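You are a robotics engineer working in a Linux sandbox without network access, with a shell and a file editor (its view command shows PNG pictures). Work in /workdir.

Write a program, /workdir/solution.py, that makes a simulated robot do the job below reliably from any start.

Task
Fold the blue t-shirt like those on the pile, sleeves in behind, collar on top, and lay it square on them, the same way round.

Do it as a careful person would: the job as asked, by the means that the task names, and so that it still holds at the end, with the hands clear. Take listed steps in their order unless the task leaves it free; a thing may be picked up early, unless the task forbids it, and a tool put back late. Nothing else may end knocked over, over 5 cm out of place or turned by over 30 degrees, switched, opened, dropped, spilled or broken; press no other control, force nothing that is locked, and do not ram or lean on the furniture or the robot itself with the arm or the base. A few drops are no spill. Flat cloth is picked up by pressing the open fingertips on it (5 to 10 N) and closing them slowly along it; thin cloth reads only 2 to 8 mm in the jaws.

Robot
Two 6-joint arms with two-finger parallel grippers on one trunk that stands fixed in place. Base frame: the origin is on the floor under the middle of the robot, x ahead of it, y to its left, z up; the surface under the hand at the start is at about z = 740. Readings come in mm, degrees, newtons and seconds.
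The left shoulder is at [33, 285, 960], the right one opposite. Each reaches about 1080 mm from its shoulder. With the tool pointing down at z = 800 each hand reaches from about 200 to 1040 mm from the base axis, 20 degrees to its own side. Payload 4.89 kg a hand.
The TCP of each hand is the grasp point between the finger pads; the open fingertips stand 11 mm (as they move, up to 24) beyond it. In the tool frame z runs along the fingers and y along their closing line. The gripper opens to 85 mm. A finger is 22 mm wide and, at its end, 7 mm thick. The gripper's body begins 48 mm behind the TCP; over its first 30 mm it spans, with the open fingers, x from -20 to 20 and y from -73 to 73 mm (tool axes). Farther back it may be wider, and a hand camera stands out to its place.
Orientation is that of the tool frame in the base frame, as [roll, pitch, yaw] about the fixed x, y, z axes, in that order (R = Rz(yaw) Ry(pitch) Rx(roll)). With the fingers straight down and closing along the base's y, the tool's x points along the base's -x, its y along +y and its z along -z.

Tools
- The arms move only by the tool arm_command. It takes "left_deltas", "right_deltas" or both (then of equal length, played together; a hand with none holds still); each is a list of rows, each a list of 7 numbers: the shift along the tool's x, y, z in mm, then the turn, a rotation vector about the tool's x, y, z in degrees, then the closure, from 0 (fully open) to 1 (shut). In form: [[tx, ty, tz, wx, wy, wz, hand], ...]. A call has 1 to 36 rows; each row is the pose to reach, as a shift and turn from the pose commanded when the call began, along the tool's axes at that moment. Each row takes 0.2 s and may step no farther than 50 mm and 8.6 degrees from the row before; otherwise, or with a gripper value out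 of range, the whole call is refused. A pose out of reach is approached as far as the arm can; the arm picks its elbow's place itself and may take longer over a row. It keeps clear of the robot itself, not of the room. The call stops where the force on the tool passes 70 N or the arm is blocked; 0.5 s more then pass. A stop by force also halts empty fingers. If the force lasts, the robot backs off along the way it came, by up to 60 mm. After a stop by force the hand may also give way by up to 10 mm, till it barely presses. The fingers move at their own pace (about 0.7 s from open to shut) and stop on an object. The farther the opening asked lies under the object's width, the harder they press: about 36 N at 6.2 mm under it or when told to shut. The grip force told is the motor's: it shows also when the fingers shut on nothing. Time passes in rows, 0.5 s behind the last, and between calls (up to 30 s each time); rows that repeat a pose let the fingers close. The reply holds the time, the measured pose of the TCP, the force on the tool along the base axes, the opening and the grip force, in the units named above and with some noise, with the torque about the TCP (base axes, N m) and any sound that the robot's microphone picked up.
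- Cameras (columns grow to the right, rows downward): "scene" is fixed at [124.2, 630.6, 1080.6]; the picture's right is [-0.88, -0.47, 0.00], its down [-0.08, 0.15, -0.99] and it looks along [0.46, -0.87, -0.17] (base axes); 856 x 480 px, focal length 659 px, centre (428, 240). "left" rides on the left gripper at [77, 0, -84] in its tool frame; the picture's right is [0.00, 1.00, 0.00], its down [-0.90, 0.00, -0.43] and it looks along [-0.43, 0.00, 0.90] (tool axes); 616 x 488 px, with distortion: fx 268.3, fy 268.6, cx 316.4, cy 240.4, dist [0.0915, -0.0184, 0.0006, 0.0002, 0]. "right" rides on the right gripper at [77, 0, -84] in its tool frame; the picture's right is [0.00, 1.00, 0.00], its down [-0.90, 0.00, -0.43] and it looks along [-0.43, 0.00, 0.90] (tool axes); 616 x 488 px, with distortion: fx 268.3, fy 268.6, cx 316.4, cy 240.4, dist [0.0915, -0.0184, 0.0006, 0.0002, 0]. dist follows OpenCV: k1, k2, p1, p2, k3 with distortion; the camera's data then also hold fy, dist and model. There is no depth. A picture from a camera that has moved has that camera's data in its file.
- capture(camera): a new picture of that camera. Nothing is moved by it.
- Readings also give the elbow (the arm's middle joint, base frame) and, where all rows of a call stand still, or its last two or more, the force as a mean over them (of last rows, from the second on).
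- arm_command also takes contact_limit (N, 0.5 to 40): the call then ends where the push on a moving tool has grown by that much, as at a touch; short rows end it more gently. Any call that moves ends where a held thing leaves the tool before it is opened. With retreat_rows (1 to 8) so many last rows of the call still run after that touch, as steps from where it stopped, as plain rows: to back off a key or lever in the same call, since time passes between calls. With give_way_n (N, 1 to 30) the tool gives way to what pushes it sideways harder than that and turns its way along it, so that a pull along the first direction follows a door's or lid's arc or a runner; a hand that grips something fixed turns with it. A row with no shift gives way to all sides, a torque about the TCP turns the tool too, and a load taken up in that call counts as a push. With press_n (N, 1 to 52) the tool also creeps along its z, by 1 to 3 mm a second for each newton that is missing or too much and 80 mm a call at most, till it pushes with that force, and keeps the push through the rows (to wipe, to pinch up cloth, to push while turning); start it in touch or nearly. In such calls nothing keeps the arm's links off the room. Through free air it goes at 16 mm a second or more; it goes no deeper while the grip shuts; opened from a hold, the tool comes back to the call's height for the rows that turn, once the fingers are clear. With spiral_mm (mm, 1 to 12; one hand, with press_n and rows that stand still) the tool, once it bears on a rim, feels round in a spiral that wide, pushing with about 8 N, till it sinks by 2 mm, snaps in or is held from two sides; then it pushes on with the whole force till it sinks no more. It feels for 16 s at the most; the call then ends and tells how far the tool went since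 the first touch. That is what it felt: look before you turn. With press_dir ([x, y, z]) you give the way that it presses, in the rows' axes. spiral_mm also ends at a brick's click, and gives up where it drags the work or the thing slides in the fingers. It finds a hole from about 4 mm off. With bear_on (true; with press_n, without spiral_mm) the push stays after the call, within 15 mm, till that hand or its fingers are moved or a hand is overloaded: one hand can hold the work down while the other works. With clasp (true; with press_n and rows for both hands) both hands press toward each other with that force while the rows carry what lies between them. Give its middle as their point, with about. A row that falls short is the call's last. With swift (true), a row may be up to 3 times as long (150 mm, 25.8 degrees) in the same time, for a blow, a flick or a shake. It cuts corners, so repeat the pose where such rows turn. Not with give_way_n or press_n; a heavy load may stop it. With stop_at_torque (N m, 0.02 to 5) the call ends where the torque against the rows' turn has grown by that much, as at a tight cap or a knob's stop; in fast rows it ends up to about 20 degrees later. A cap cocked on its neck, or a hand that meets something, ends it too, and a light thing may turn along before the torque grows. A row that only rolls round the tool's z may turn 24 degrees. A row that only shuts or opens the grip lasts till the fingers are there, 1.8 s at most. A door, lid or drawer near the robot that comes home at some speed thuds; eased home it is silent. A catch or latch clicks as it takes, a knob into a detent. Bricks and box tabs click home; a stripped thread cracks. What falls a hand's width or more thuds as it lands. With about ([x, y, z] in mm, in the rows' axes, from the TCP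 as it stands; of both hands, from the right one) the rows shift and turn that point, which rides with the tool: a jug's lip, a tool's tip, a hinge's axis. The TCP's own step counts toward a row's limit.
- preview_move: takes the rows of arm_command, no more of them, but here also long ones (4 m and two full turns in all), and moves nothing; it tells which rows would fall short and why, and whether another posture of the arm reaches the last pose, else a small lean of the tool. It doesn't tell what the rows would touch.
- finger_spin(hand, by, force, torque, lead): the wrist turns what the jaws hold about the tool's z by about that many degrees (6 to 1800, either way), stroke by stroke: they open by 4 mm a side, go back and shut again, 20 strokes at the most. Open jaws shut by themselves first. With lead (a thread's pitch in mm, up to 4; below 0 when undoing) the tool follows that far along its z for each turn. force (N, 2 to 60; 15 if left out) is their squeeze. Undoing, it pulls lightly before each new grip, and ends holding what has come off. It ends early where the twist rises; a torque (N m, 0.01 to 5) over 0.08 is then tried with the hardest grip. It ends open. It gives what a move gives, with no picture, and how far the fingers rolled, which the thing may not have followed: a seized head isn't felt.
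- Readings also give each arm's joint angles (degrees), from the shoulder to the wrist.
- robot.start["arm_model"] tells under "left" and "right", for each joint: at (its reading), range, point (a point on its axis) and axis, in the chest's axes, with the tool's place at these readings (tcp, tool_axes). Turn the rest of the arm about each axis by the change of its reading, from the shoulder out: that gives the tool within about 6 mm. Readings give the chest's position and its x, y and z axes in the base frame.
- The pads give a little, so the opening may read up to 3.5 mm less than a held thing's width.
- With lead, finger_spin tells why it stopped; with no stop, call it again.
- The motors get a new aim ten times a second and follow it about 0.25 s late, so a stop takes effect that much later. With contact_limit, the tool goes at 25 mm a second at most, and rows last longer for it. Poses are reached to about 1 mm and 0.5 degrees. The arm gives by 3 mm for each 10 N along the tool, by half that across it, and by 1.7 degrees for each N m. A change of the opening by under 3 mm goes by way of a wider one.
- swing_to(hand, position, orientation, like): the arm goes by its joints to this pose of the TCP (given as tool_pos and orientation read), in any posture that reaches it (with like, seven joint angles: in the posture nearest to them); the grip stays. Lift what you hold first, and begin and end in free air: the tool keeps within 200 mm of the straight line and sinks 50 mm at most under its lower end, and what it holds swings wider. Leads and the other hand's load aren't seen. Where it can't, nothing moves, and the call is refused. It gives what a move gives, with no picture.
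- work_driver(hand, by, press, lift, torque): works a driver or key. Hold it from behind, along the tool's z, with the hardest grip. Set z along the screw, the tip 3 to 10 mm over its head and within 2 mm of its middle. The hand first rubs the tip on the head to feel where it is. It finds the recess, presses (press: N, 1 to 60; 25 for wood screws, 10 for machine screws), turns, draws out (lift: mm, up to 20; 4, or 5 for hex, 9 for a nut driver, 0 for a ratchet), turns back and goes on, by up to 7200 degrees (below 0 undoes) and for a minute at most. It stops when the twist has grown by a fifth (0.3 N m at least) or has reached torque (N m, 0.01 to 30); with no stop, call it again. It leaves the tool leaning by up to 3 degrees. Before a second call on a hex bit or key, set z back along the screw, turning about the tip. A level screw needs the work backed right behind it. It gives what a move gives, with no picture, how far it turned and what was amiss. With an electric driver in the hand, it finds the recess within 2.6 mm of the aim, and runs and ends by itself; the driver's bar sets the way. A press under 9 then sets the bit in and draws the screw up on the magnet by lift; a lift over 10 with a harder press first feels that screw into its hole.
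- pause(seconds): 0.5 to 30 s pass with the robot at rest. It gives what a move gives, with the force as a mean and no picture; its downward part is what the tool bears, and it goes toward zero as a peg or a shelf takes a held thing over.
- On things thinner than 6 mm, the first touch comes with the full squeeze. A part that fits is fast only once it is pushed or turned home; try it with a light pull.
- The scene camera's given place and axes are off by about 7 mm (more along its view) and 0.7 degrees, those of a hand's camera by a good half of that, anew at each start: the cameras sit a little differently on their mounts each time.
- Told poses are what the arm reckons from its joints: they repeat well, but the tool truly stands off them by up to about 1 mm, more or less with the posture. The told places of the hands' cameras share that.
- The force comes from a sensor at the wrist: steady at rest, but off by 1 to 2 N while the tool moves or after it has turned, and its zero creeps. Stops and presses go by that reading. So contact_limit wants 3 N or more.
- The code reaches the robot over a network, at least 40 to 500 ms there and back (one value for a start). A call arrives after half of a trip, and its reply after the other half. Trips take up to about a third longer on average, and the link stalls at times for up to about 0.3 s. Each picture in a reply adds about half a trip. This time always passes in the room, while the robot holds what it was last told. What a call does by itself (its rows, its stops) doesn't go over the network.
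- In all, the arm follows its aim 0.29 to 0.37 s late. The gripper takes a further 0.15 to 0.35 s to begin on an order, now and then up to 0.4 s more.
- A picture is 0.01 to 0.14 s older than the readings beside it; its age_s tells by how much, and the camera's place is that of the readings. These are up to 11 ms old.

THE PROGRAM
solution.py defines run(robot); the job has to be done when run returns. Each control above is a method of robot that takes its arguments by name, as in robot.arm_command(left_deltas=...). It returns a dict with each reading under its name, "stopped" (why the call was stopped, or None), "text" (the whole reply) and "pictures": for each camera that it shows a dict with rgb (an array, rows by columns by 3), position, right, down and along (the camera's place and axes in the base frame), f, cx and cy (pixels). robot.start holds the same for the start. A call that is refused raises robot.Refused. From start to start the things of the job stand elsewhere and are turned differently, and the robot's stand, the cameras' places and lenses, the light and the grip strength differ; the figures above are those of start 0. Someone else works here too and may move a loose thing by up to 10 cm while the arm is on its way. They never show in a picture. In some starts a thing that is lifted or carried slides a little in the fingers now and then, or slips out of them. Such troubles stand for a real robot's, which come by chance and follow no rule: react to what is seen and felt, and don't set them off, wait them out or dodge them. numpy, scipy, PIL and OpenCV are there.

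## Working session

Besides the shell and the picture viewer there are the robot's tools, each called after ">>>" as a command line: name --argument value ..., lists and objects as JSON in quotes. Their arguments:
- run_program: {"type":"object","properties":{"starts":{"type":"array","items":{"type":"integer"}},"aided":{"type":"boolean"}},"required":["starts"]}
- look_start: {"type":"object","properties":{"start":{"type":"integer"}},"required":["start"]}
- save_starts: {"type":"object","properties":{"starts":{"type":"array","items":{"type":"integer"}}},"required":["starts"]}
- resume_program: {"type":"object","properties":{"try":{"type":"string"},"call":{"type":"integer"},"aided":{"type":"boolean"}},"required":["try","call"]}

Start 0 reads:
time_s: 0.0
left_tool_pos: [528.1, 190.1, 1058.8]
left_orientation: [-179.9, 0.0, -179.8]
left_force: [0.0, 0.0, 0.0]
left_torque: [0.0, 0.0, 0.0]
left_gripper_width: 85.3
left_gripper_force: 0.1
left_joint angles: [11.2, 2.8, 0.0, 99.5, 102.4, 89.9, 11.4]
left_elbow: [79.1, 408.9, 1383.9]
right_tool_pos: [568.2, -266.6, 1072.0]
right_orientation: [-180.0, 0.0, 180.0]
right_force: [0.0, 0.0, 0.0]
right_torque: [0.0, 0.0, 0.0]
right_gripper_width: 85.3
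right_gripper_force: 0.0
right_joint angles: [2.2, 3.8, 0.0, 96.5, 100.3, 90.0, 2.2]
right_elbow: [88.0, -412.1, 1384.1]
chest position: [0.1, -0.1, 960.0]
chest axes: [[1.0, 0.0, 0.0], [0.0, 1.0, 0.0], [0.0, 0.0, 1.0]]
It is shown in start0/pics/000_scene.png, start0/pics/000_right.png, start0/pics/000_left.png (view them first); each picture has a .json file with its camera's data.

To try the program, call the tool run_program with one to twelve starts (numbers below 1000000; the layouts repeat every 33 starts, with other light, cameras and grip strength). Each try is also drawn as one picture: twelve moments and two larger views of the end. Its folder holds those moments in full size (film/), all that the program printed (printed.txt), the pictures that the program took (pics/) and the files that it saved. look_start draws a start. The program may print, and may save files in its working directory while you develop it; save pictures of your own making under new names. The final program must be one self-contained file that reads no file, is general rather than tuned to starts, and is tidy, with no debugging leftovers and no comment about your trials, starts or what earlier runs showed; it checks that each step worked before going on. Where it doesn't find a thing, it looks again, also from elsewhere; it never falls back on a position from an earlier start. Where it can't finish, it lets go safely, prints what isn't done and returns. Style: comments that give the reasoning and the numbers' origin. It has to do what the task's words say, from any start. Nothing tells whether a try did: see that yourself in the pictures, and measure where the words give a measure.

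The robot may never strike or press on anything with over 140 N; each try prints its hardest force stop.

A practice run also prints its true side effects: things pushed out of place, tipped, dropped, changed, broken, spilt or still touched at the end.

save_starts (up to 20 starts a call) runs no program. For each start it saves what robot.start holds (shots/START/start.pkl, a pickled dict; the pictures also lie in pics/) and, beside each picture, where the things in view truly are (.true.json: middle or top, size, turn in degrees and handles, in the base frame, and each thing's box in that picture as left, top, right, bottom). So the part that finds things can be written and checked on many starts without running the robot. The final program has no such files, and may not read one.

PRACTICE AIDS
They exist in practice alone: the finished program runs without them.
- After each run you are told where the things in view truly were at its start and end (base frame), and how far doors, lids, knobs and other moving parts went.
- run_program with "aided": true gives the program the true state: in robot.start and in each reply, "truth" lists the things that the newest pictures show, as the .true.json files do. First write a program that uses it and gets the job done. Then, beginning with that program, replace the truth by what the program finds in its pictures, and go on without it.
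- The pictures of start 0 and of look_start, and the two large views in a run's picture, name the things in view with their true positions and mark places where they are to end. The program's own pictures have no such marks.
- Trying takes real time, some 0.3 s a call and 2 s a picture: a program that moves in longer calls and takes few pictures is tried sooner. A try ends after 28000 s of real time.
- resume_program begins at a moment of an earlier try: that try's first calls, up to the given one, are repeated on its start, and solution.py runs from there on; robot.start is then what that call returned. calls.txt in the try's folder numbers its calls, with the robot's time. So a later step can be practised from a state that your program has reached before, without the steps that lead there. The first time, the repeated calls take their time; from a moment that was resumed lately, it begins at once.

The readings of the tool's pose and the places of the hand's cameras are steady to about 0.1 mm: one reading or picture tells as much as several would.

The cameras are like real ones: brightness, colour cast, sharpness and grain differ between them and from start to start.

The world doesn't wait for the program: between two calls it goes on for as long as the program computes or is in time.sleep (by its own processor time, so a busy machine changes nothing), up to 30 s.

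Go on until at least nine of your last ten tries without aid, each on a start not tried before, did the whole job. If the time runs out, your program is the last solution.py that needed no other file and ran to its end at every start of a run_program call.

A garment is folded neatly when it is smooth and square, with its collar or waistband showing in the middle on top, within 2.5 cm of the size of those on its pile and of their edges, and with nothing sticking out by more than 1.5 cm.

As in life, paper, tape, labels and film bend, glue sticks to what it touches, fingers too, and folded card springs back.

```bash
cd /workdir; ls -laR . | head -50; cat start0/pics/*.json; nproc; free -g
```

```text
.:
total 16
drwxr-xr-x  4 agent agent 4096 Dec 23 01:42 .
drwxr-xr-x 22 root  root  4096 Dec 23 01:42 ..
drwxr-xr-x  2 agent agent 4096 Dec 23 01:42 pics
drwxr-xr-x  3 agent agent 4096 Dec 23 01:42 start0

./pics:
total 8
drwxr-xr-x 2 agent agent 4096 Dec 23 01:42 .
drwxr-xr-x 4 agent agent 4096 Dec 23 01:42 ..

./start0:
total 12
drwxr-xr-x 3 agent agent 4096 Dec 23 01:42 .
drwxr-xr-x 4 agent agent 4096 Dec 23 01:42 ..
drwxr-xr-x 2 agent agent 4096 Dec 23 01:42 pics

./start0/pics:
total 1388
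drwxr-xr-x 2 agent agent   4096 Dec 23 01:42 .
drwxr-xr-x 3 agent agent   4096 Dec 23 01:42 ..
-rw-r--r-- 1 agent agent    272 Jan  1  1970 000_left.json
-rw-r--r-- 1 agent agent 405838 Jan  1  1970 000_left.png
-rw-r--r-- 1 agent agent    271 Jan  1  1970 000_right.json
-rw-r--r-- 1 agent agent 425342 Jan  1  1970 000_right.png
-rw-r--r-- 1 agent agent    196 Jan  1  1970 000_scene.json
-rw-r--r-- 1 agent agent 564953 Jan  1  1970 000_scene.png
{"position": [451.6, 190.2, 1143.5], "right": [-0.003, 1.0, -0.0028], "down": [0.9032, 0.0038, 0.4293], "along": [0.4293, -0.0013, -0.9032], "f": 268.3, "cx": 316.4, "cy": 240.4, "fy": 268.6, "dist": [0.0915, -0.0184, 0.0006, 0.0002, 0], "model": "radial", "age_s": 0.086}{"position": [491.7, -266.3, 1156.8], "right": [0.0006, 1.0, -0.0011], "down": [0.9035, -0.0, 0.4287], "along": [0.4287, -0.0013, -0.9035], "f": 268.3, "cx": 316.4, "cy": 240.4, "fy": 268.6, "dist": [0.0915, -0.0184, 0.0006, 0.0002, 0], "model": "radial", "age_s": 0.093}{"position": [124.2, 630.6, 1080.6], "right": [-0.884, -0.4675, 0.0], "down": [-0.0802, 0.1517, -0.9852], "along": [0.4605, -0.8709, -0.1716], "f": 659.4, "cx": 428.0, "cy": 240.0, "age_s": 0.086}2
               total        used        free      shared  buff/cache   available
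Mem:               3           0           3           0           0           3
Swap:              0           0           0
```

View /workdir/start0/pics/000_scene.png

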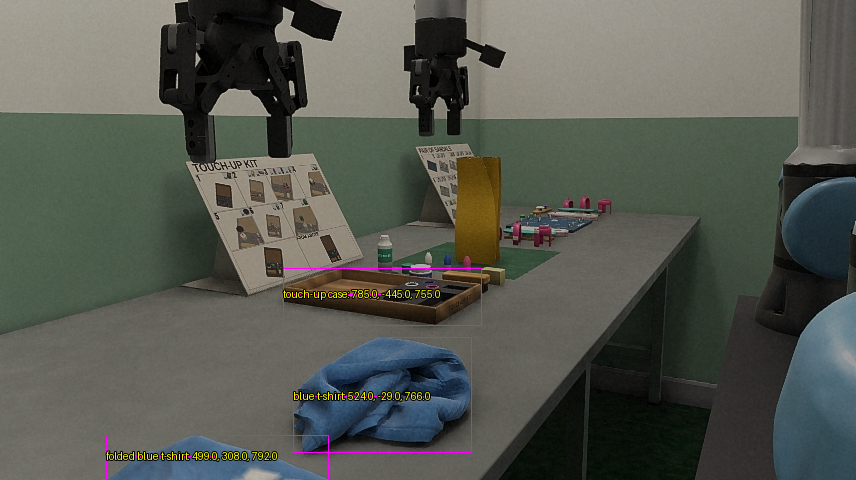

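View /workdir/start0/pics/000_left.png

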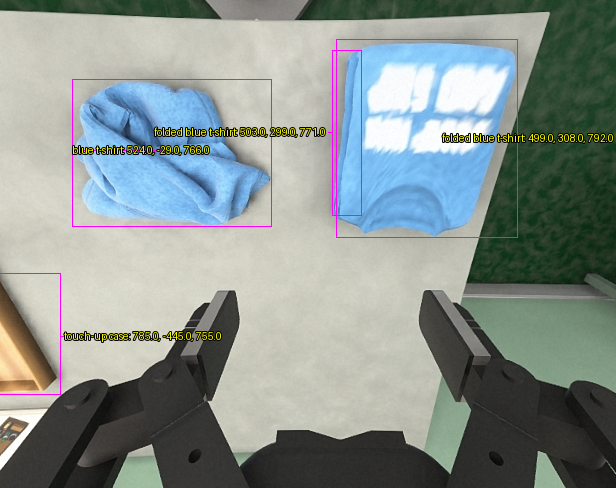

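View /workdir/start0/pics/000_right.png

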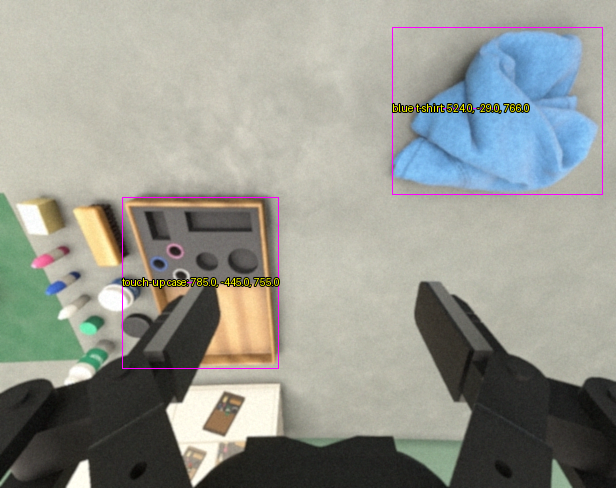

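>>> save_starts --starts '[0,1,2,3,4,5,6,7,8,9,10,11,12,13,14,15,16,17,18,19]'

```text
shots/0: start.pkl, pics/000_scene.true.json, pics/000_right.true.json, pics/000_left.true.json
shots/1: start.pkl, pics/000_scene.true.json, pics/000_right.true.json, pics/000_left.true.json
shots/2: start.pkl, pics/000_scene.true.json, pics/000_right.true.json, pics/000_left.true.json
shots/3: start.pkl, pics/000_scene.true.json, pics/000_right.true.json, pics/000_left.true.json
shots/4: start.pkl, pics/000_scene.true.json, pics/000_right.true.json, pics/000_left.true.json
shots/5: start.pkl, pics/000_scene.true.json, pics/000_right.true.json, pics/000_left.true.json
shots/6: start.pkl, pics/000_scene.true.json, pics/000_right.true.json, pics/000_left.true.json
shots/7: start.pkl, pics/000_scene.true.json, pics/000_right.true.json, pics/000_left.true.json
shots/8: start.pkl, pics/000_scene.true.json, pics/000_right.true.json, pics/000_left.true.json
shots/9: start.pkl, pics/000_scene.true.json, pics/000_right.true.json, pics/000_left.true.json
shots/10: start.pkl, pics/000_scene.true.json, pics/000_right.true.json, pics/000_left.true.json
shots/11: start.pkl, pics/000_scene.true.json, pics/000_right.true.json, pics/000_left.true.json
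shots/12: start.pkl, pics/000_scene.true.json, pics/000_right.true.json, pics/000_left.true.json
shots/13: start.pkl, pics/000_scene.true.json, pics/000_right.true.json, pics/000_left.true.json
shots/14: start.pkl, pics/000_scene.true.json, pics/000_right.true.json, pics/000_left.true.json
shots/15: start.pkl, pics/000_scene.true.json, pics/000_right.true.json, pics/000_left.true.json
shots/16: start.pkl, pics/000_scene.true.json, pics/000_right.true.json, pics/000_left.true.json
shots/17: start.pkl, pics/000_scene.true.json, pics/000_right.true.json, pics/000_left.true.json
shots/18: start.pkl, pics/000_scene.true.json, pics/000_right.true.json, pics/000_left.true.json
shots/19: start.pkl, pics/000_scene.true.json, pics/000_right.true.json, pics/000_left.true.json
```

```bash
cd /workdir; python3 -c "
import sys; print(sys.version)
import numpy, scipy, cv2, PIL; print(numpy.__version__, scipy.__version__, cv2.__version__, PIL.__version__)"; pip list 2>/dev/null; which gcc g++ cc clang; lscpu | head -30; df -h /workdir
```

```text
3.13.15 (main, Aug  5 2026, 12:25:43) [GCC 15.3.0]
2.3.5 1.16.1 4.12.0 12.3.0
Filesystem      Size  Used Avail Use% Mounted on
/dev/vda        252G  1.4G   80G   2% /which: no gcc in (/usr/local/sbin:/usr/local/bin:/usr/sbin:/usr/bin:/sbin:/bin)
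which: no g++ in (/usr/local/sbin:/usr/local/bin:/usr/sbin:/usr/bin:/sbin:/bin)
which: no cc in (/usr/local/sbin:/usr/local/bin:/usr/sbin:/usr/bin:/sbin:/bin)
which: no clang in (/usr/local/sbin:/usr/local/bin:/usr/sbin:/usr/bin:/sbin:/bin)
bash: lscpu: command not found
```

```bash
cd /workdir; mkdir -p tmp; cat > tmp/mont.py <<'E'
import cv2,numpy as np,sys
def mont(ims,cols,scale=1.0,labels=None):
    out=[]
    for i,im in enumerate(ims):
        if isinstance(im,str): im=cv2.imread(im)
        im=cv2.resize(im,None,fx=scale,fy=scale,interpolation=cv2.INTER_AREA) if scale!=1 else im.copy()
        if im.ndim==2: im=cv2.cvtColor(im,cv2.COLOR_GRAY2BGR)
        if labels: cv2.putText(im,str(labels[i]),(3,16),0,0.5,(0,0,255),2)
        out.append(im)
    h=max(i.shape[0] for i in out);w=max(i.shape[1] for i in out)
    rows=(len(out)+cols-1)//cols
    M=np.zeros((rows*h,cols*w,3),np.uint8)
    for i,im in enumerate(out):
        M[i//cols*h:i//cols*h+im.shape[0],i%cols*w:i%cols*w+im.shape[1]]=im
    return M
if __name__=='__main__':
    o,cols,s=sys.argv[1],int(sys.argv[2]),float(sys.argv[3]);f=sys.argv[4:]
    cv2.imwrite(o,mont(f,cols,s,['/'.join(x.replace('/pics','').split('/')[-2:])[:-4] for x in f]))
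E
python3 tmp/mont.py tmp/a.png 5 0.6 $(for i in $(seq 0 19); do echo shots/$i/pics/000_left.png; done)
python3 tmp/mont.py tmp/b.png 5 0.6 $(for i in $(seq 0 19); do echo shots/$i/pics/000_right.png; done)
python3 tmp/mont.py tmp/c.png 4 0.5 $(for i in $(seq 0 19); do echo shots/$i/pics/000_scene.png; done)
```

```text
(no output)
```

View /workdir/tmp/a.png

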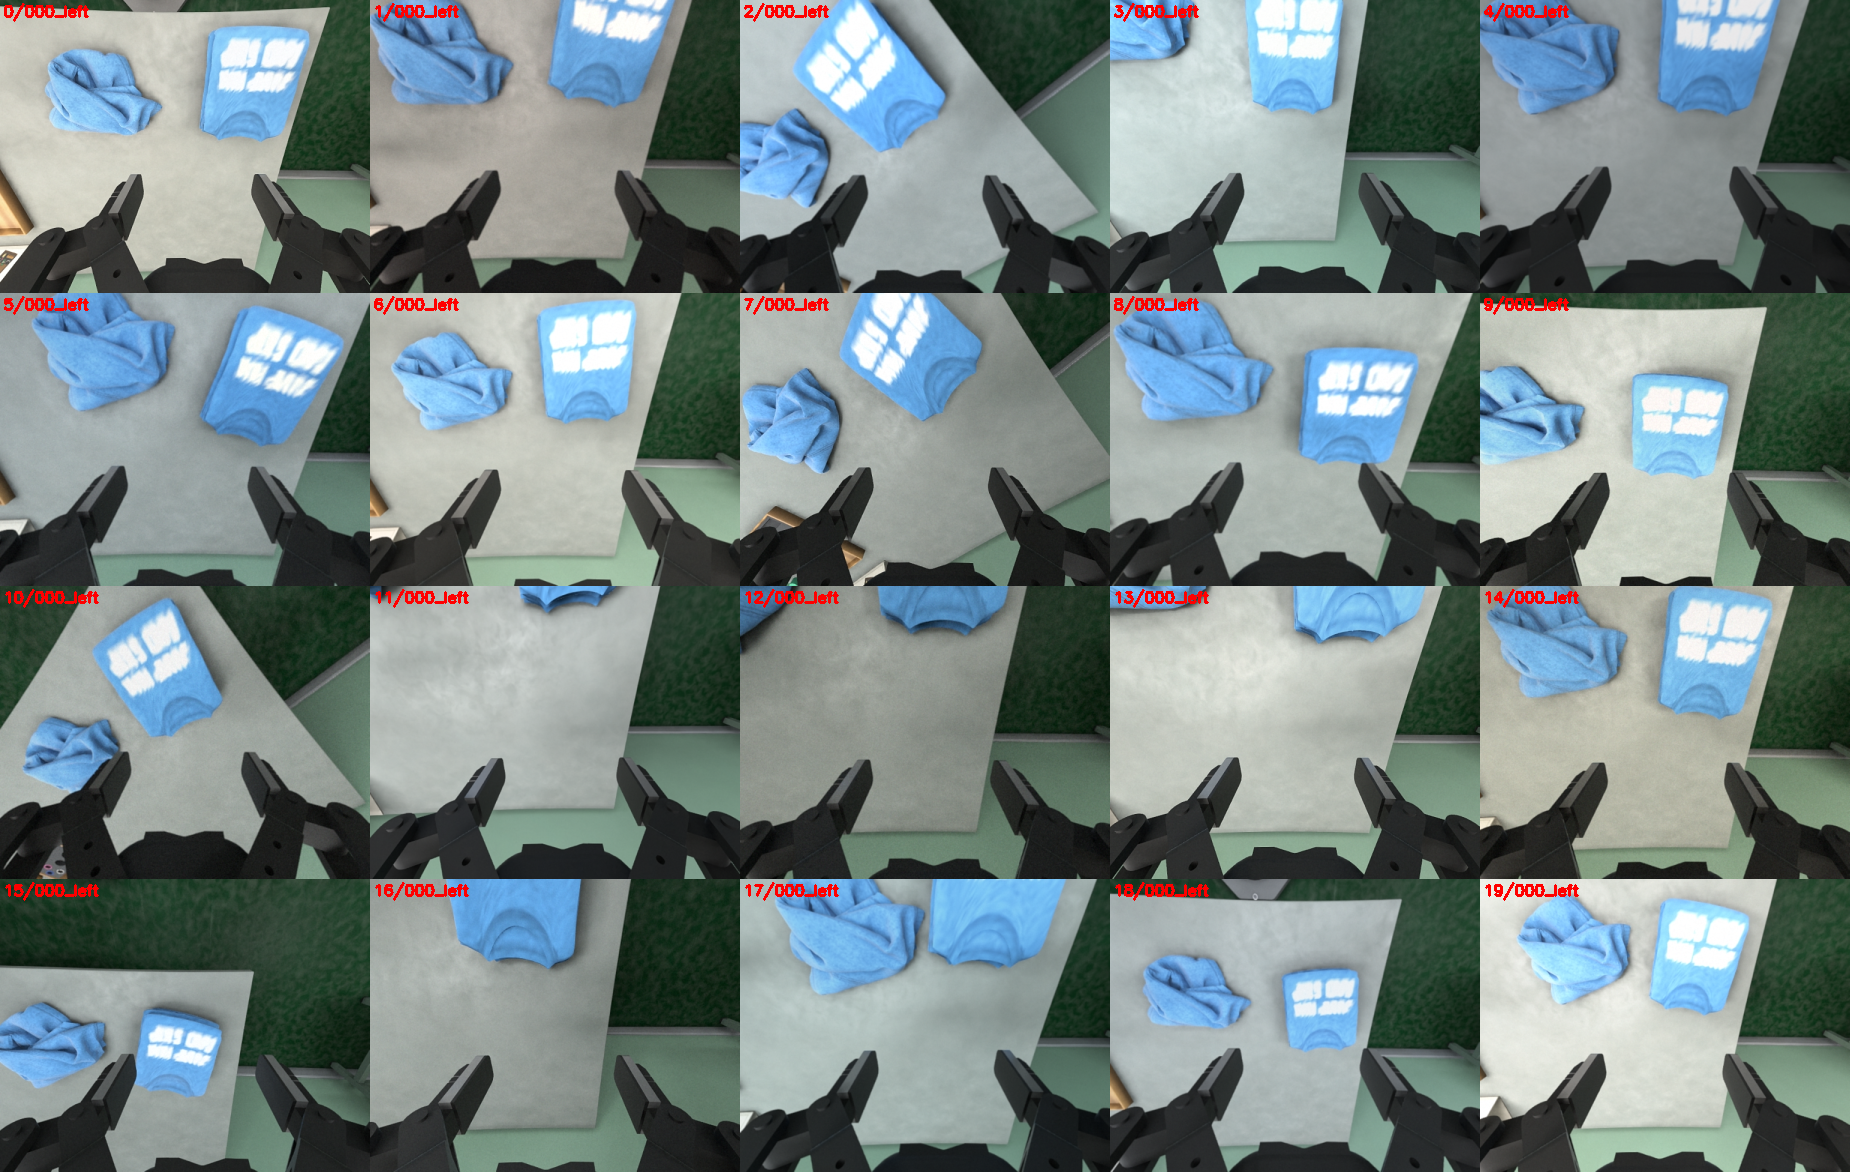

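View /workdir/tmp/b.png

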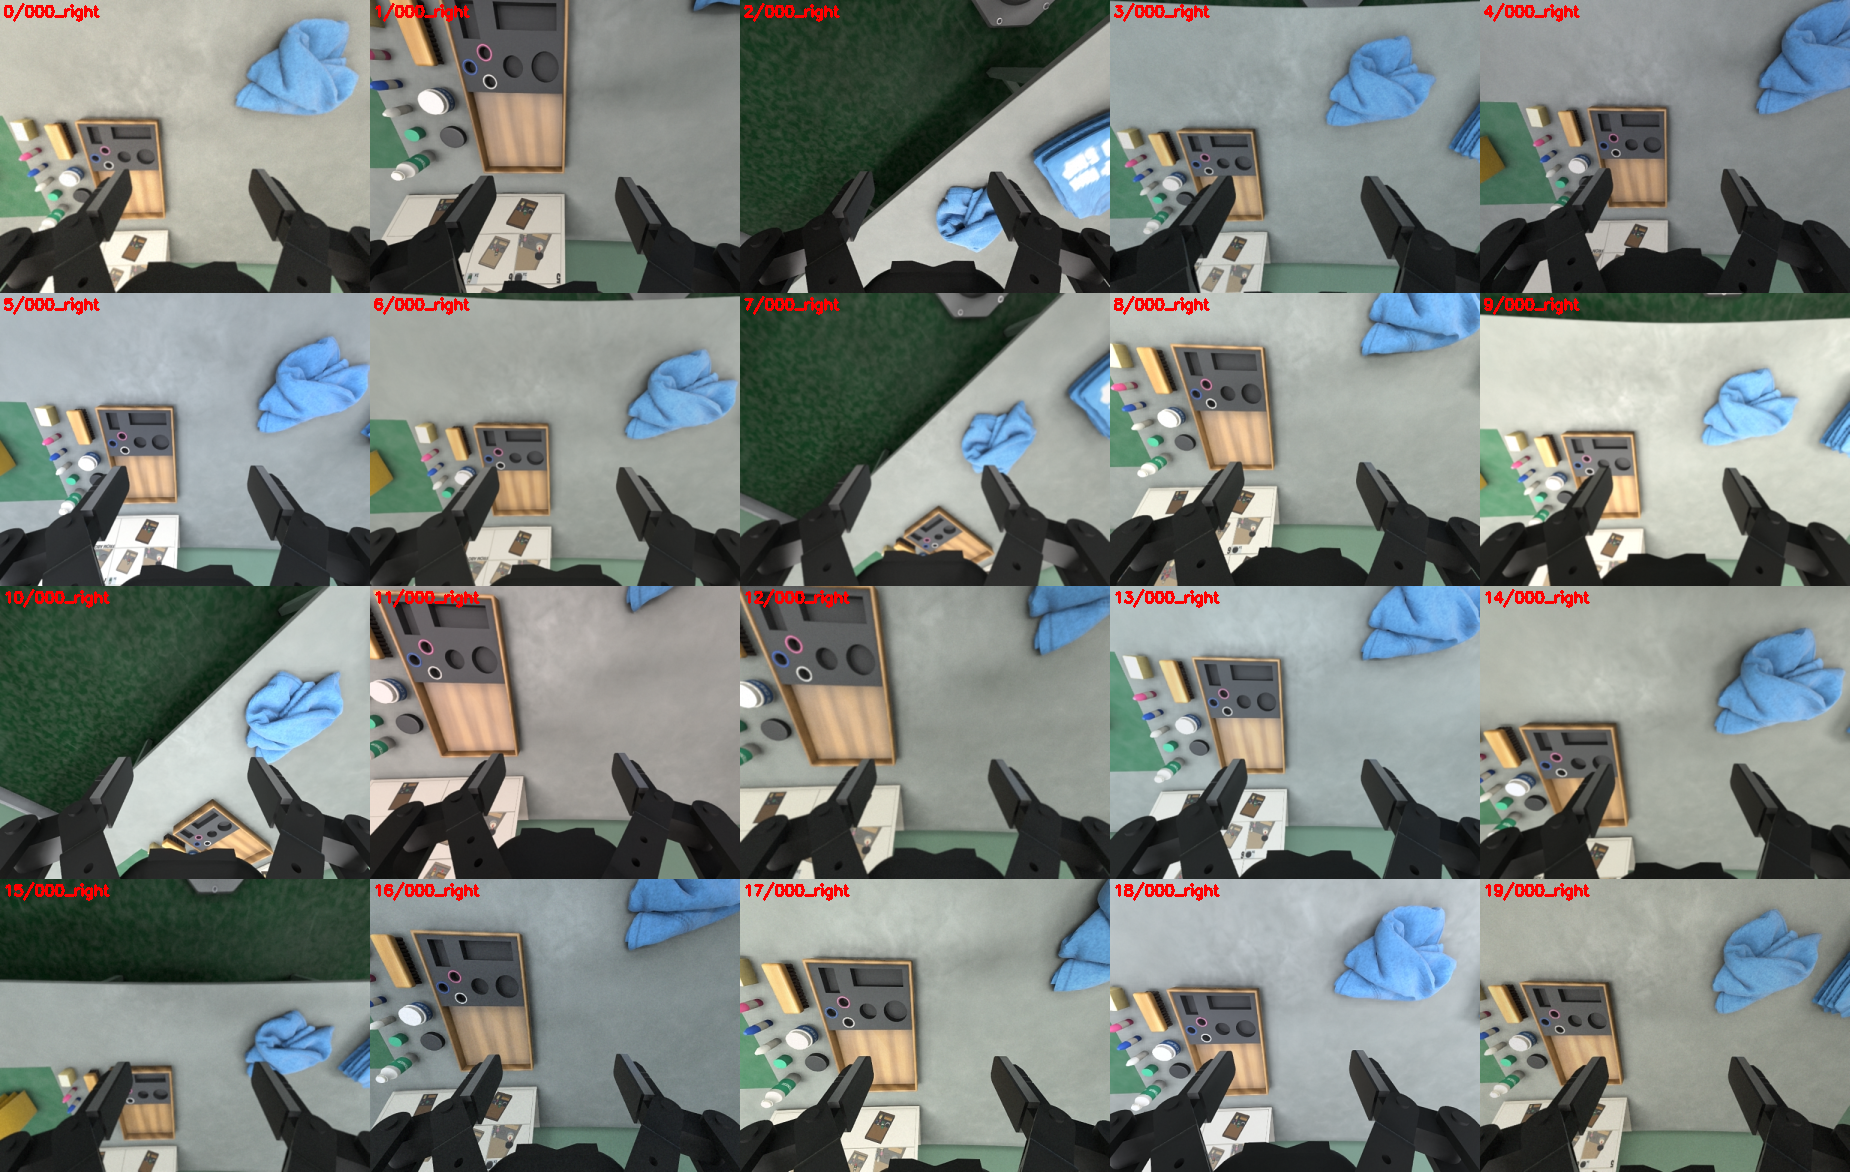

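View /workdir/tmp/c.png

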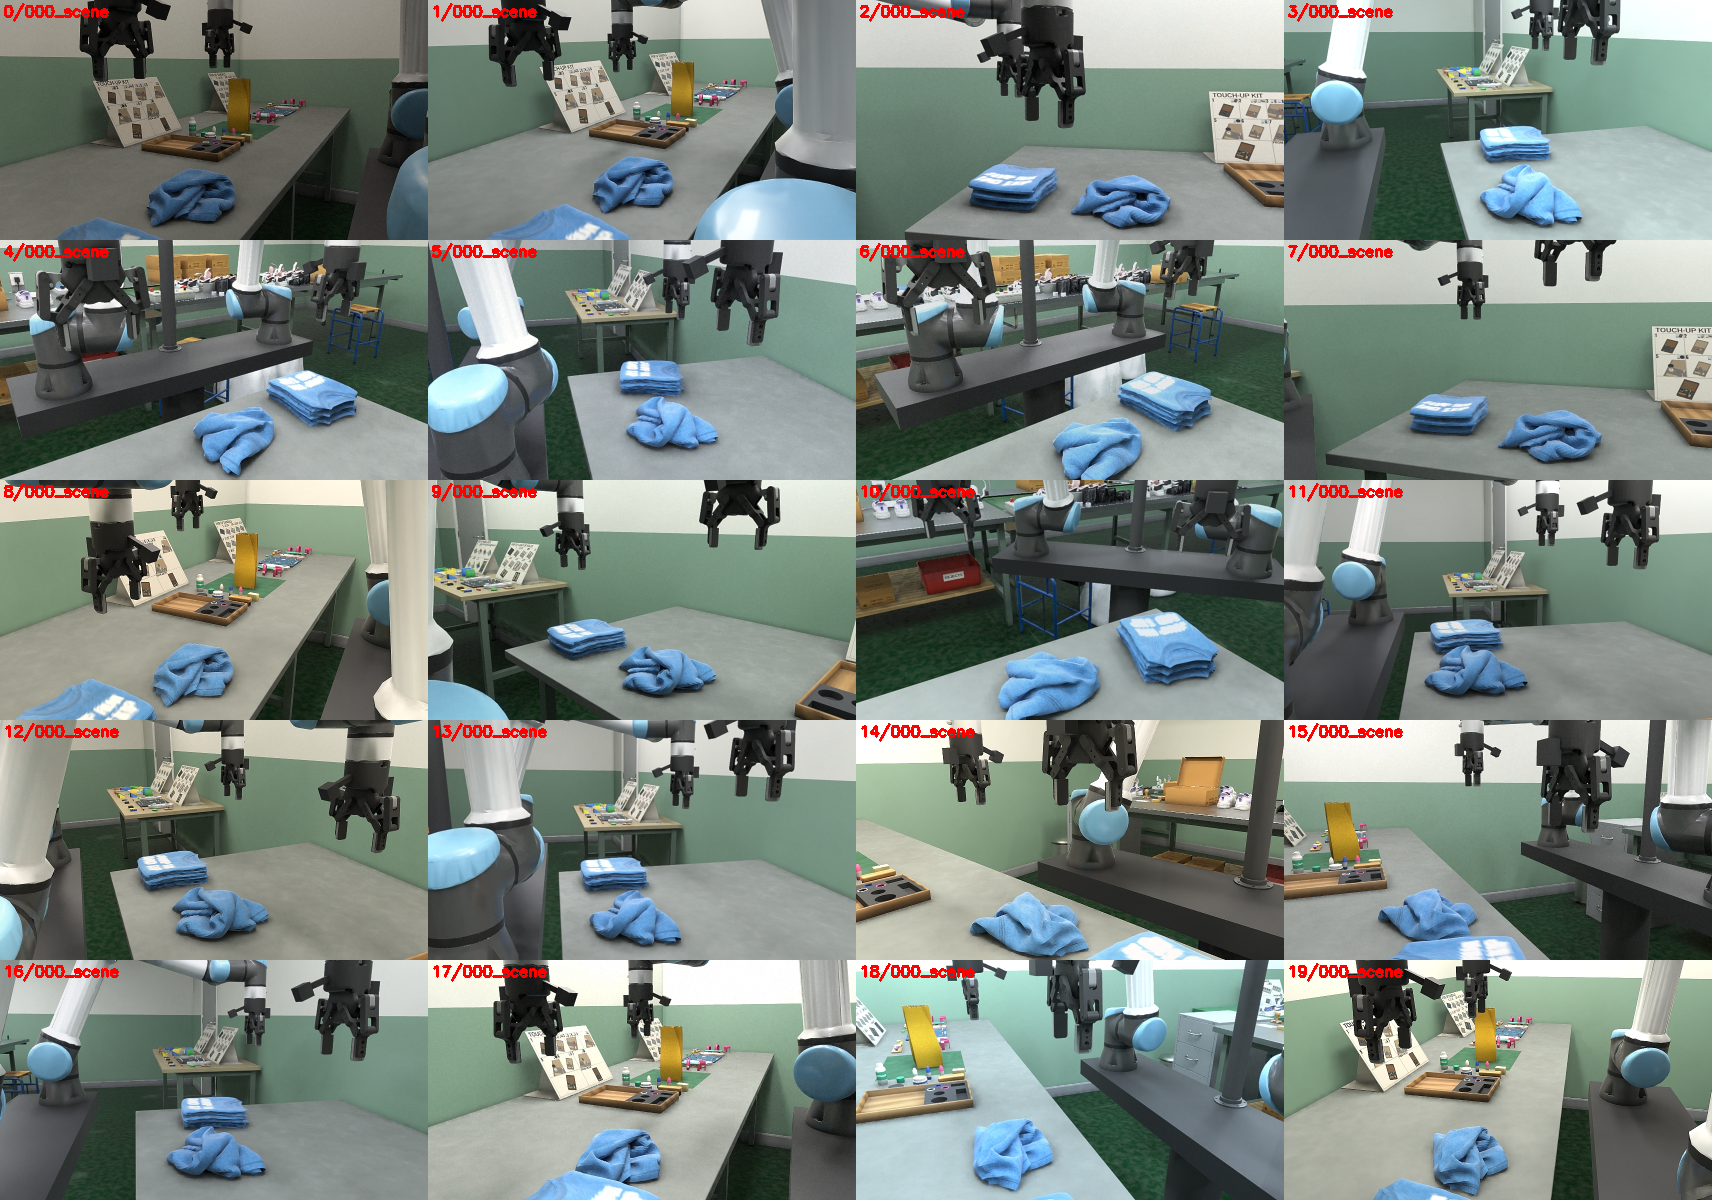

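```bash
cd /workdir; cat > tmp/tab.py <<'E'
import json,pickle,numpy as np,glob,os,sys
for s in sorted(int(x) for x in os.listdir('shots')):
    d=pickle.load(open(f'shots/{s}/start.pkl','rb'))
    th={}
    for f in glob.glob(f'shots/{s}/pics/*.true.json'):
        for t in json.load(open(f))['things']:
            th[(t['name'],tuple(t.get('centre',t.get('top',[]))))]=t
    sh=[t for k,t in th.items() if k[0]=='blue t-shirt'][0]
    pile=sorted([t for k,t in th.items() if k[0].startswith('folded')],key=lambda t:-t['centre'][2])
    case=[t for k,t in th.items() if k[0].startswith('touch-up case')]
    oc=np.array(sh['own_corners']); v=np.array(sh['neck'])-oc[3]
    print(s,'shirt',sh['centre'],'ang %.0f len %.0f'%(np.degrees(np.arctan2(v[1],v[0])),np.linalg.norm(v)),sh['lies_open'],sh['top_z'],'pile',pile[0]['centre'],pile[0]['yaw'],pile[0]['size'],len(pile),'case',[(c['centre'],c['yaw']) for c in case],'chest',d['chest position'][2],'f',d['pictures']['left']['f'],d['pictures']['left']['rgb'].shape, d['left_tool_pos'],d['right_tool_pos'],d['left_orientation'][2])
E
python3 tmp/tab.py
```

```text
0 shirt [524.0, -29.0, 766.0] ang 88 len 200 0.24 813.0 pile [499.0, 308.0, 792.0] -93.0 [189.0, 229.0, 21.0] 2 case [([785.0, -445.0, 755.0], -90.0)] chest 960.0 f 268.3 (488, 616, 3) [528.1, 190.1, 1058.8] [568.2, -266.6, 1072.0] -179.8
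1 shirt [464.0, -84.0, 766.0] ang 96 len 199 0.24 813.0 pile [423.0, 244.0, 792.0] -101.0 [189.0, 229.0, 21.0] 3 case [([685.0, -495.0, 755.0], -90.0)] chest 959.8 f 268.3 (488, 616, 3) [537.1, 159.7, 1052.4] [691.5, -411.1, 1014.9] 180.0
2 shirt [785.0, -289.0, 766.0] ang 160 len 200 0.24 813.0 pile [607.0, -45.0, 792.0] -50.0 [189.0, 229.0, 21.0] 3 case [] chest 959.7 f 268.3 (488, 616, 3) [644.5, 48.6, 1011.2] [473.4, -413.3, 997.9] -179.9
3 shirt [517.0, 12.0, 766.0] ang 102 len 199 0.24 813.0 pile [591.0, 350.0, 792.0] -94.0 [189.0, 229.0, 21.0] 3 case [] chest 960.1 f 268.3 (488, 616, 3) [677.4, 364.5, 1086.4] [534.2, -169.8, 1100.5] 180.0
4 shirt [478.0, -126.0, 766.0] ang 116 len 200 0.24 813.0 pile [462.0, 179.0, 792.0] -95.0 [189.0, 229.0, 21.0] 3 case [([735.0, -545.0, 755.0], -90.0)] chest 960.1 f 268.3 (488, 616, 3) [550.7, 103.0, 1043.1] [551.2, -438.9, 1078.3] 180.0
5 shirt [486.0, -219.0, 766.0] ang 116 len 199 0.24 813.0 pile [539.0, 84.0, 792.0] -107.0 [189.0, 229.0, 21.0] 3 case [([685.0, -645.0, 755.0], -90.0)] chest 960.1 f 268.3 (488, 616, 3) [557.2, -57.8, 1031.2] [480.0, -503.6, 1095.5] 180.0
6 shirt [558.0, -231.0, 766.0] ang 111 len 200 0.24 813.0 pile [512.0, 73.0, 792.0] -86.0 [189.0, 229.0, 21.0] 3 case [([785.0, -645.0, 755.0], -90.0)] chest 960.2 f 268.3 (488, 616, 3) [560.2, 20.4, 1078.5] [534.9, -517.9, 1086.8] -180.0
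7 shirt [666.0, -31.0, 766.0] ang 163 len 200 0.24 813.0 pile [508.0, 252.0, 792.0] -38.0 [189.0, 229.0, 21.0] 3 case [] chest 959.9 f 268.3 (488, 616, 3) [588.0, 283.8, 1044.1] [508.2, -236.0, 1102.0] 180.0
8 shirt [501.0, -63.0, 766.0] ang 100 len 200 0.24 813.0 pile [566.0, 228.0, 792.0] -93.0 [189.0, 229.0, 21.0] 3 case [([735.0, -495.0, 755.0], -90.0)] chest 960.0 f 268.3 (488, 616, 3) [545.0, 131.6, 997.0] [665.5, -313.4, 1093.8] 180.0
9 shirt [660.0, -90.0, 766.0] ang 107 len 200 0.24 813.0 pile [668.0, 249.0, 792.0] -95.0 [189.0, 229.0, 21.0] 3 case [] chest 960.0 f 268.3 (488, 616, 3) [610.7, 234.8, 1013.3] [608.9, -294.6, 1098.0] -180.0
10 shirt [780.0, -110.0, 766.0] ang 142 len 200 0.23 813.0 pile [575.0, 135.0, 792.0] -61.0 [189.0, 229.0, 21.0] 3 case [] chest 960.0 f 268.3 (488, 616, 3) [593.6, 183.9, 1031.7] [700.2, -347.3, 1053.9] -179.9
11 shirt [367.0, -36.0, 766.0] ang 126 len 200 0.24 813.0 pile [381.0, 264.0, 792.0] -83.0 [189.0, 229.0, 21.0] 3 case [([635.0, -445.0, 755.0], -90.0)] chest 960.2 f 268.3 (488, 616, 3) [649.2, 252.9, 1071.2] [631.4, -235.6, 1035.9] 179.9
12 shirt [484.0, -65.0, 766.0] ang 134 len 200 0.24 813.0 pile [454.0, 258.0, 792.0] -90.0 [189.0, 229.0, 21.0] 3 case [([685.0, -495.0, 755.0], -90.0)] chest 959.9 f 268.3 (488, 616, 3) [672.7, 244.1, 1011.3] [680.5, -310.7, 999.6] -179.9
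13 shirt [385.0, -196.0, 766.0] ang 102 len 199 0.24 813.0 pile [393.0, 146.0, 792.0] -89.0 [189.0, 229.0, 21.0] 3 case [([635.0, -595.0, 755.0], -90.0)] chest 960.2 f 268.3 (488, 616, 3) [597.0, 62.4, 1018.1] [532.7, -448.0, 1091.1] -180.0
14 shirt [394.0, -306.0, 766.0] ang 107 len 200 0.24 813.0 pile [411.0, 0.0, 792.0] -97.0 [189.0, 229.0, 21.0] 3 case [([635.0, -745.0, 755.0], -90.0)] chest 960.1 f 268.3 (488, 616, 3) [467.3, -80.9, 1057.9] [396.0, -518.6, 1021.5] 180.0
15 shirt [742.0, 133.0, 766.0] ang 121 len 200 0.24 813.0 pile [752.0, 432.0, 792.0] -103.0 [189.0, 229.0, 21.0] 3 case [] chest 960.1 f 268.3 (488, 616, 3) [579.7, 470.1, 1017.6] [543.5, -136.7, 1081.0] -180.0
16 shirt [494.0, -42.0, 766.0] ang 113 len 200 0.24 813.0 pile [570.0, 276.0, 792.0] -96.0 [189.0, 229.0, 21.0] 3 case [([735.0, -445.0, 755.0], -90.0)] chest 960.0 f 268.3 (488, 616, 3) [725.5, 331.5, 1004.8] [668.8, -273.6, 1037.2] -180.0
17 shirt [529.0, -119.0, 766.0] ang 112 len 200 0.24 813.0 pile [460.0, 124.0, 792.0] -94.0 [189.0, 229.0, 21.0] 3 case [([735.0, -595.0, 755.0], -90.0)] chest 959.9 f 268.3 (488, 616, 3) [609.7, 30.0, 1015.2] [619.3, -460.5, 1011.7] -179.9
18 shirt [567.0, -41.0, 766.0] ang 89 len 199 0.24 813.0 pile [599.0, 292.0, 792.0] -86.0 [189.0, 229.0, 21.0] 3 case [([785.0, -445.0, 755.0], -90.0)] chest 960.0 f 268.3 (488, 616, 3) [507.8, 237.5, 1089.2] [600.5, -255.7, 1055.2] 179.9
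19 shirt [486.0, -29.0, 766.0] ang 121 len 200 0.24 813.0 pile [497.0, 243.0, 792.0] -100.0 [189.0, 229.0, 21.0] 3 case [] chest 960.0 f 268.3 (488, 616, 3) [529.8, 182.2, 1090.9] [506.5, -240.1, 1093.0] -180.0
```

>>> look_start --start 2

```text
time_s: 0.0
left_tool_pos: [644.5, 48.6, 1011.2]
left_orientation: [180.0, -0.1, -179.9]
left_force: [0.0, 0.0, 0.0]
left_torque: [0.0, 0.0, 0.0]
left_gripper_width: 85.3
left_gripper_force: 0.0
left_joint angles: [21.2, 27.6, 0.0, 74.6, 102.1, 89.9, 21.3]
left_elbow: [241.0, 342.0, 1337.2]
right_tool_pos: [473.4, -413.3, 997.9]
right_orientation: [-180.0, 0.0, 180.0]
right_force: [0.0, 0.0, 0.0]
right_torque: [0.0, 0.0, 0.0]
right_gripper_width: 85.3
right_gripper_force: 0.0
right_joint angles: [-18.0, -10.2, 0.0, 120.9, 110.7, 90.0, -18.0]
right_elbow: [-10.1, -389.8, 1377.9]
chest position: [-0.1, -0.0, 959.7]
chest axes: [[1.0, 0.0, 0.0], [0.0, 1.0, 0.0], [0.0, 0.0, 1.0]]
pictures: runs/002_start2/pics/000_scene.png, runs/002_start2/pics/000_right.png, runs/002_start2/pics/000_left.png
```

>>> save_starts --starts '[20,21,22,23,24,25,26,27,28,29,30,31,32,33,34,35,66,1000]'

```text
shots/20: start.pkl, pics/000_scene.true.json, pics/000_right.true.json, pics/000_left.true.json
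shots/21: start.pkl, pics/000_scene.true.json, pics/000_right.true.json, pics/000_left.true.json
shots/22: start.pkl, pics/000_scene.true.json, pics/000_right.true.json, pics/000_left.true.json
shots/23: start.pkl, pics/000_scene.true.json, pics/000_right.true.json, pics/000_left.true.json
shots/24: start.pkl, pics/000_scene.true.json, pics/000_right.true.json, pics/000_left.true.json
shots/25: start.pkl, pics/000_scene.true.json, pics/000_right.true.json, pics/000_left.true.json
shots/26: start.pkl, pics/000_scene.true.json, pics/000_right.true.json, pics/000_left.true.json
shots/27: start.pkl, pics/000_scene.true.json, pics/000_right.true.json, pics/000_left.true.json
shots/28: start.pkl, pics/000_scene.true.json, pics/000_right.true.json, pics/000_left.true.json
shots/29: start.pkl, pics/000_scene.true.json, pics/000_right.true.json, pics/000_left.true.json
shots/30: start.pkl, pics/000_scene.true.json, pics/000_right.true.json, pics/000_left.true.json
shots/31: start.pkl, pics/000_scene.true.json, pics/000_right.true.json, pics/000_left.true.json
shots/32: start.pkl, pics/000_scene.true.json, pics/000_right.true.json, pics/000_left.true.json
shots/33: start.pkl, pics/000_scene.true.json, pics/000_right.true.json, pics/000_left.true.json
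shots/34: start.pkl, pics/000_scene.true.json, pics/000_right.true.json, pics/000_left.true.json
shots/35: start.pkl, pics/000_scene.true.json, pics/000_right.true.json, pics/000_left.true.json
shots/66: start.pkl, pics/000_scene.true.json, pics/000_right.true.json, pics/000_left.true.json
shots/1000: start.pkl, pics/000_scene.true.json, pics/000_right.true.json, pics/000_left.true.json
```

```bash
cd /workdir; python3 tmp/tab.py | tail -18; python3 tmp/mont.py tmp/a.png 5 0.6 $(for i in $(seq 20 35) 66 1000; do echo shots/$i/pics/000_left.png; done)
```

```text
20 shirt [429.0, -45.0, 766.0] ang 94 len 199 0.24 813.0 pile [534.0, 283.0, 792.0] -87.0 [189.0, 229.0, 21.0] 3 case [([685.0, -445.0, 755.0], -90.0)] chest 959.9 f 268.3 (488, 616, 3) [678.4, 302.3, 1042.7] [682.2, -327.7, 1016.4] 180.0
21 shirt [587.0, -160.0, 766.0] ang 121 len 199 0.24 813.0 pile [546.0, 131.0, 792.0] -93.0 [189.0, 229.0, 21.0] 2 case [([785.0, -595.0, 755.0], -90.0)] chest 960.0 f 268.3 (488, 616, 3) [548.0, 115.8, 1054.2] [568.2, -478.8, 1029.6] -180.0
22 shirt [629.0, 281.0, 766.0] ang 139 len 200 0.24 813.0 pile [479.0, 528.0, 792.0] -56.0 [189.0, 229.0, 21.0] 3 case [] chest 960.0 f 268.3 (488, 616, 3) [460.7, 463.4, 1023.3] [559.0, 42.8, 1068.0] -180.0
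23 shirt [602.0, -131.0, 766.0] ang 103 len 200 0.24 813.0 pile [565.0, 200.0, 792.0] -95.0 [189.0, 229.0, 21.0] 3 case [([835.0, -545.0, 755.0], -90.0)] chest 960.0 f 268.3 (488, 616, 3) [619.3, 126.0, 1070.9] [680.1, -330.4, 1037.2] -179.9
24 shirt [473.0, -185.0, 766.0] ang 128 len 200 0.24 813.0 pile [538.0, 64.0, 792.0] -72.0 [189.0, 229.0, 21.0] 3 case [([685.0, -645.0, 755.0], -90.0)] chest 959.9 f 268.3 (488, 616, 3) [560.8, 20.6, 1057.4] [491.7, -579.9, 1080.9] -179.9
25 shirt [437.0, -137.0, 766.0] ang 117 len 200 0.24 813.0 pile [519.0, 173.0, 792.0] -92.0 [189.0, 229.0, 21.0] 3 case [([685.0, -545.0, 755.0], -90.0)] chest 959.9 f 268.3 (488, 616, 3) [591.2, 153.1, 1097.3] [609.5, -419.6, 1038.3] 180.0
26 shirt [488.0, -36.0, 766.0] ang 90 len 200 0.24 813.0 pile [509.0, 235.0, 792.0] -103.0 [189.0, 229.0, 21.0] 2 case [([685.0, -495.0, 755.0], -90.0)] chest 959.9 f 268.3 (488, 616, 3) [572.0, 222.3, 1073.4] [617.9, -311.8, 998.9] -179.9
27 shirt [407.0, -183.0, 766.0] ang 112 len 200 0.24 813.0 pile [374.0, 161.0, 792.0] -88.0 [189.0, 229.0, 21.0] 3 case [([635.0, -595.0, 755.0], -90.0)] chest 960.1 f 268.3 (488, 616, 3) [560.2, 22.7, 1089.5] [414.1, -443.8, 1033.7] -179.9
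28 shirt [522.0, -182.0, 766.0] ang 94 len 199 0.24 813.0 pile [449.0, 132.0, 792.0] -92.0 [189.0, 229.0, 21.0] 3 case [([735.0, -595.0, 755.0], -90.0)] chest 960.2 f 268.3 (488, 616, 3) [556.3, 59.6, 1058.4] [541.0, -511.2, 1052.7] -179.9
29 shirt [849.0, 283.0, 766.0] ang 179 len 200 0.24 813.0 pile [615.0, 476.0, 792.0] -41.0 [189.0, 229.0, 21.0] 3 case [] chest 960.1 f 268.3 (488, 616, 3) [517.2, 474.2, 1042.5] [559.5, -31.1, 1080.2] -180.0
30 shirt [537.0, -164.0, 766.0] ang 101 len 200 0.24 813.0 pile [543.0, 168.0, 792.0] -89.0 [189.0, 229.0, 21.0] 3 case [([735.0, -595.0, 755.0], -90.0)] chest 960.0 f 268.3 (488, 616, 3) [552.7, 92.4, 1015.3] [568.2, -410.4, 1028.7] 180.0
31 shirt [756.0, -18.0, 766.0] ang 108 len 200 0.24 813.0 pile [851.0, 276.0, 792.0] -97.0 [189.0, 229.0, 21.0] 3 case [] chest 959.8 f 268.3 (488, 616, 3) [674.1, 339.8, 1039.0] [668.6, -269.7, 998.0] -180.0
32 shirt [621.0, -78.0, 766.0] ang 116 len 199 0.24 813.0 pile [618.0, 242.0, 792.0] -99.0 [189.0, 229.0, 21.0] 3 case [([835.0, -495.0, 755.0], -90.0)] chest 960.2 f 268.3 (488, 616, 3) [634.0, 275.9, 1012.2] [573.0, -354.4, 1105.3] 180.0
33 shirt [524.0, -29.0, 766.0] ang 88 len 200 0.24 813.0 pile [499.0, 308.0, 792.0] -93.0 [189.0, 229.0, 21.0] 3 case [([785.0, -445.0, 755.0], -90.0)] chest 959.8 f 268.3 (488, 616, 3) [704.0, 348.4, 1000.3] [531.2, -179.6, 1027.5] 180.0
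34 shirt [464.0, -84.0, 766.0] ang 96 len 199 0.24 813.0 pile [423.0, 244.0, 792.0] -101.0 [189.0, 229.0, 21.0] 2 case [([685.0, -495.0, 755.0], -90.0)] chest 959.9 f 268.3 (488, 616, 3) [586.6, 240.4, 1025.7] [603.6, -304.0, 1016.6] 180.0
35 shirt [785.0, -289.0, 766.0] ang 160 len 200 0.24 813.0 pile [607.0, -45.0, 792.0] -50.0 [189.0, 229.0, 21.0] 3 case [] chest 960.1 f 268.3 (488, 616, 3) [560.7, -12.9, 1045.7] [500.9, -502.0, 1014.1] 180.0
66 shirt [524.0, -29.0, 766.0] ang 88 len 200 0.24 813.0 pile [499.0, 308.0, 792.0] -93.0 [189.0, 229.0, 21.0] 3 case [([785.0, -445.0, 755.0], -90.0)] chest 960.1 f 268.3 (488, 616, 3) [605.0, 316.8, 1085.3] [583.7, -186.4, 1004.2] -180.0
1000 shirt [780.0, -110.0, 766.0] ang 142 len 200 0.23 813.0 pile [575.0, 135.0, 792.0] -61.0 [189.0, 229.0, 21.0] 3 case [] chest 960.0 f 268.3 (488, 616, 3) [629.8, 156.6, 1012.9] [558.0, -298.6, 1084.1] -180.0
```

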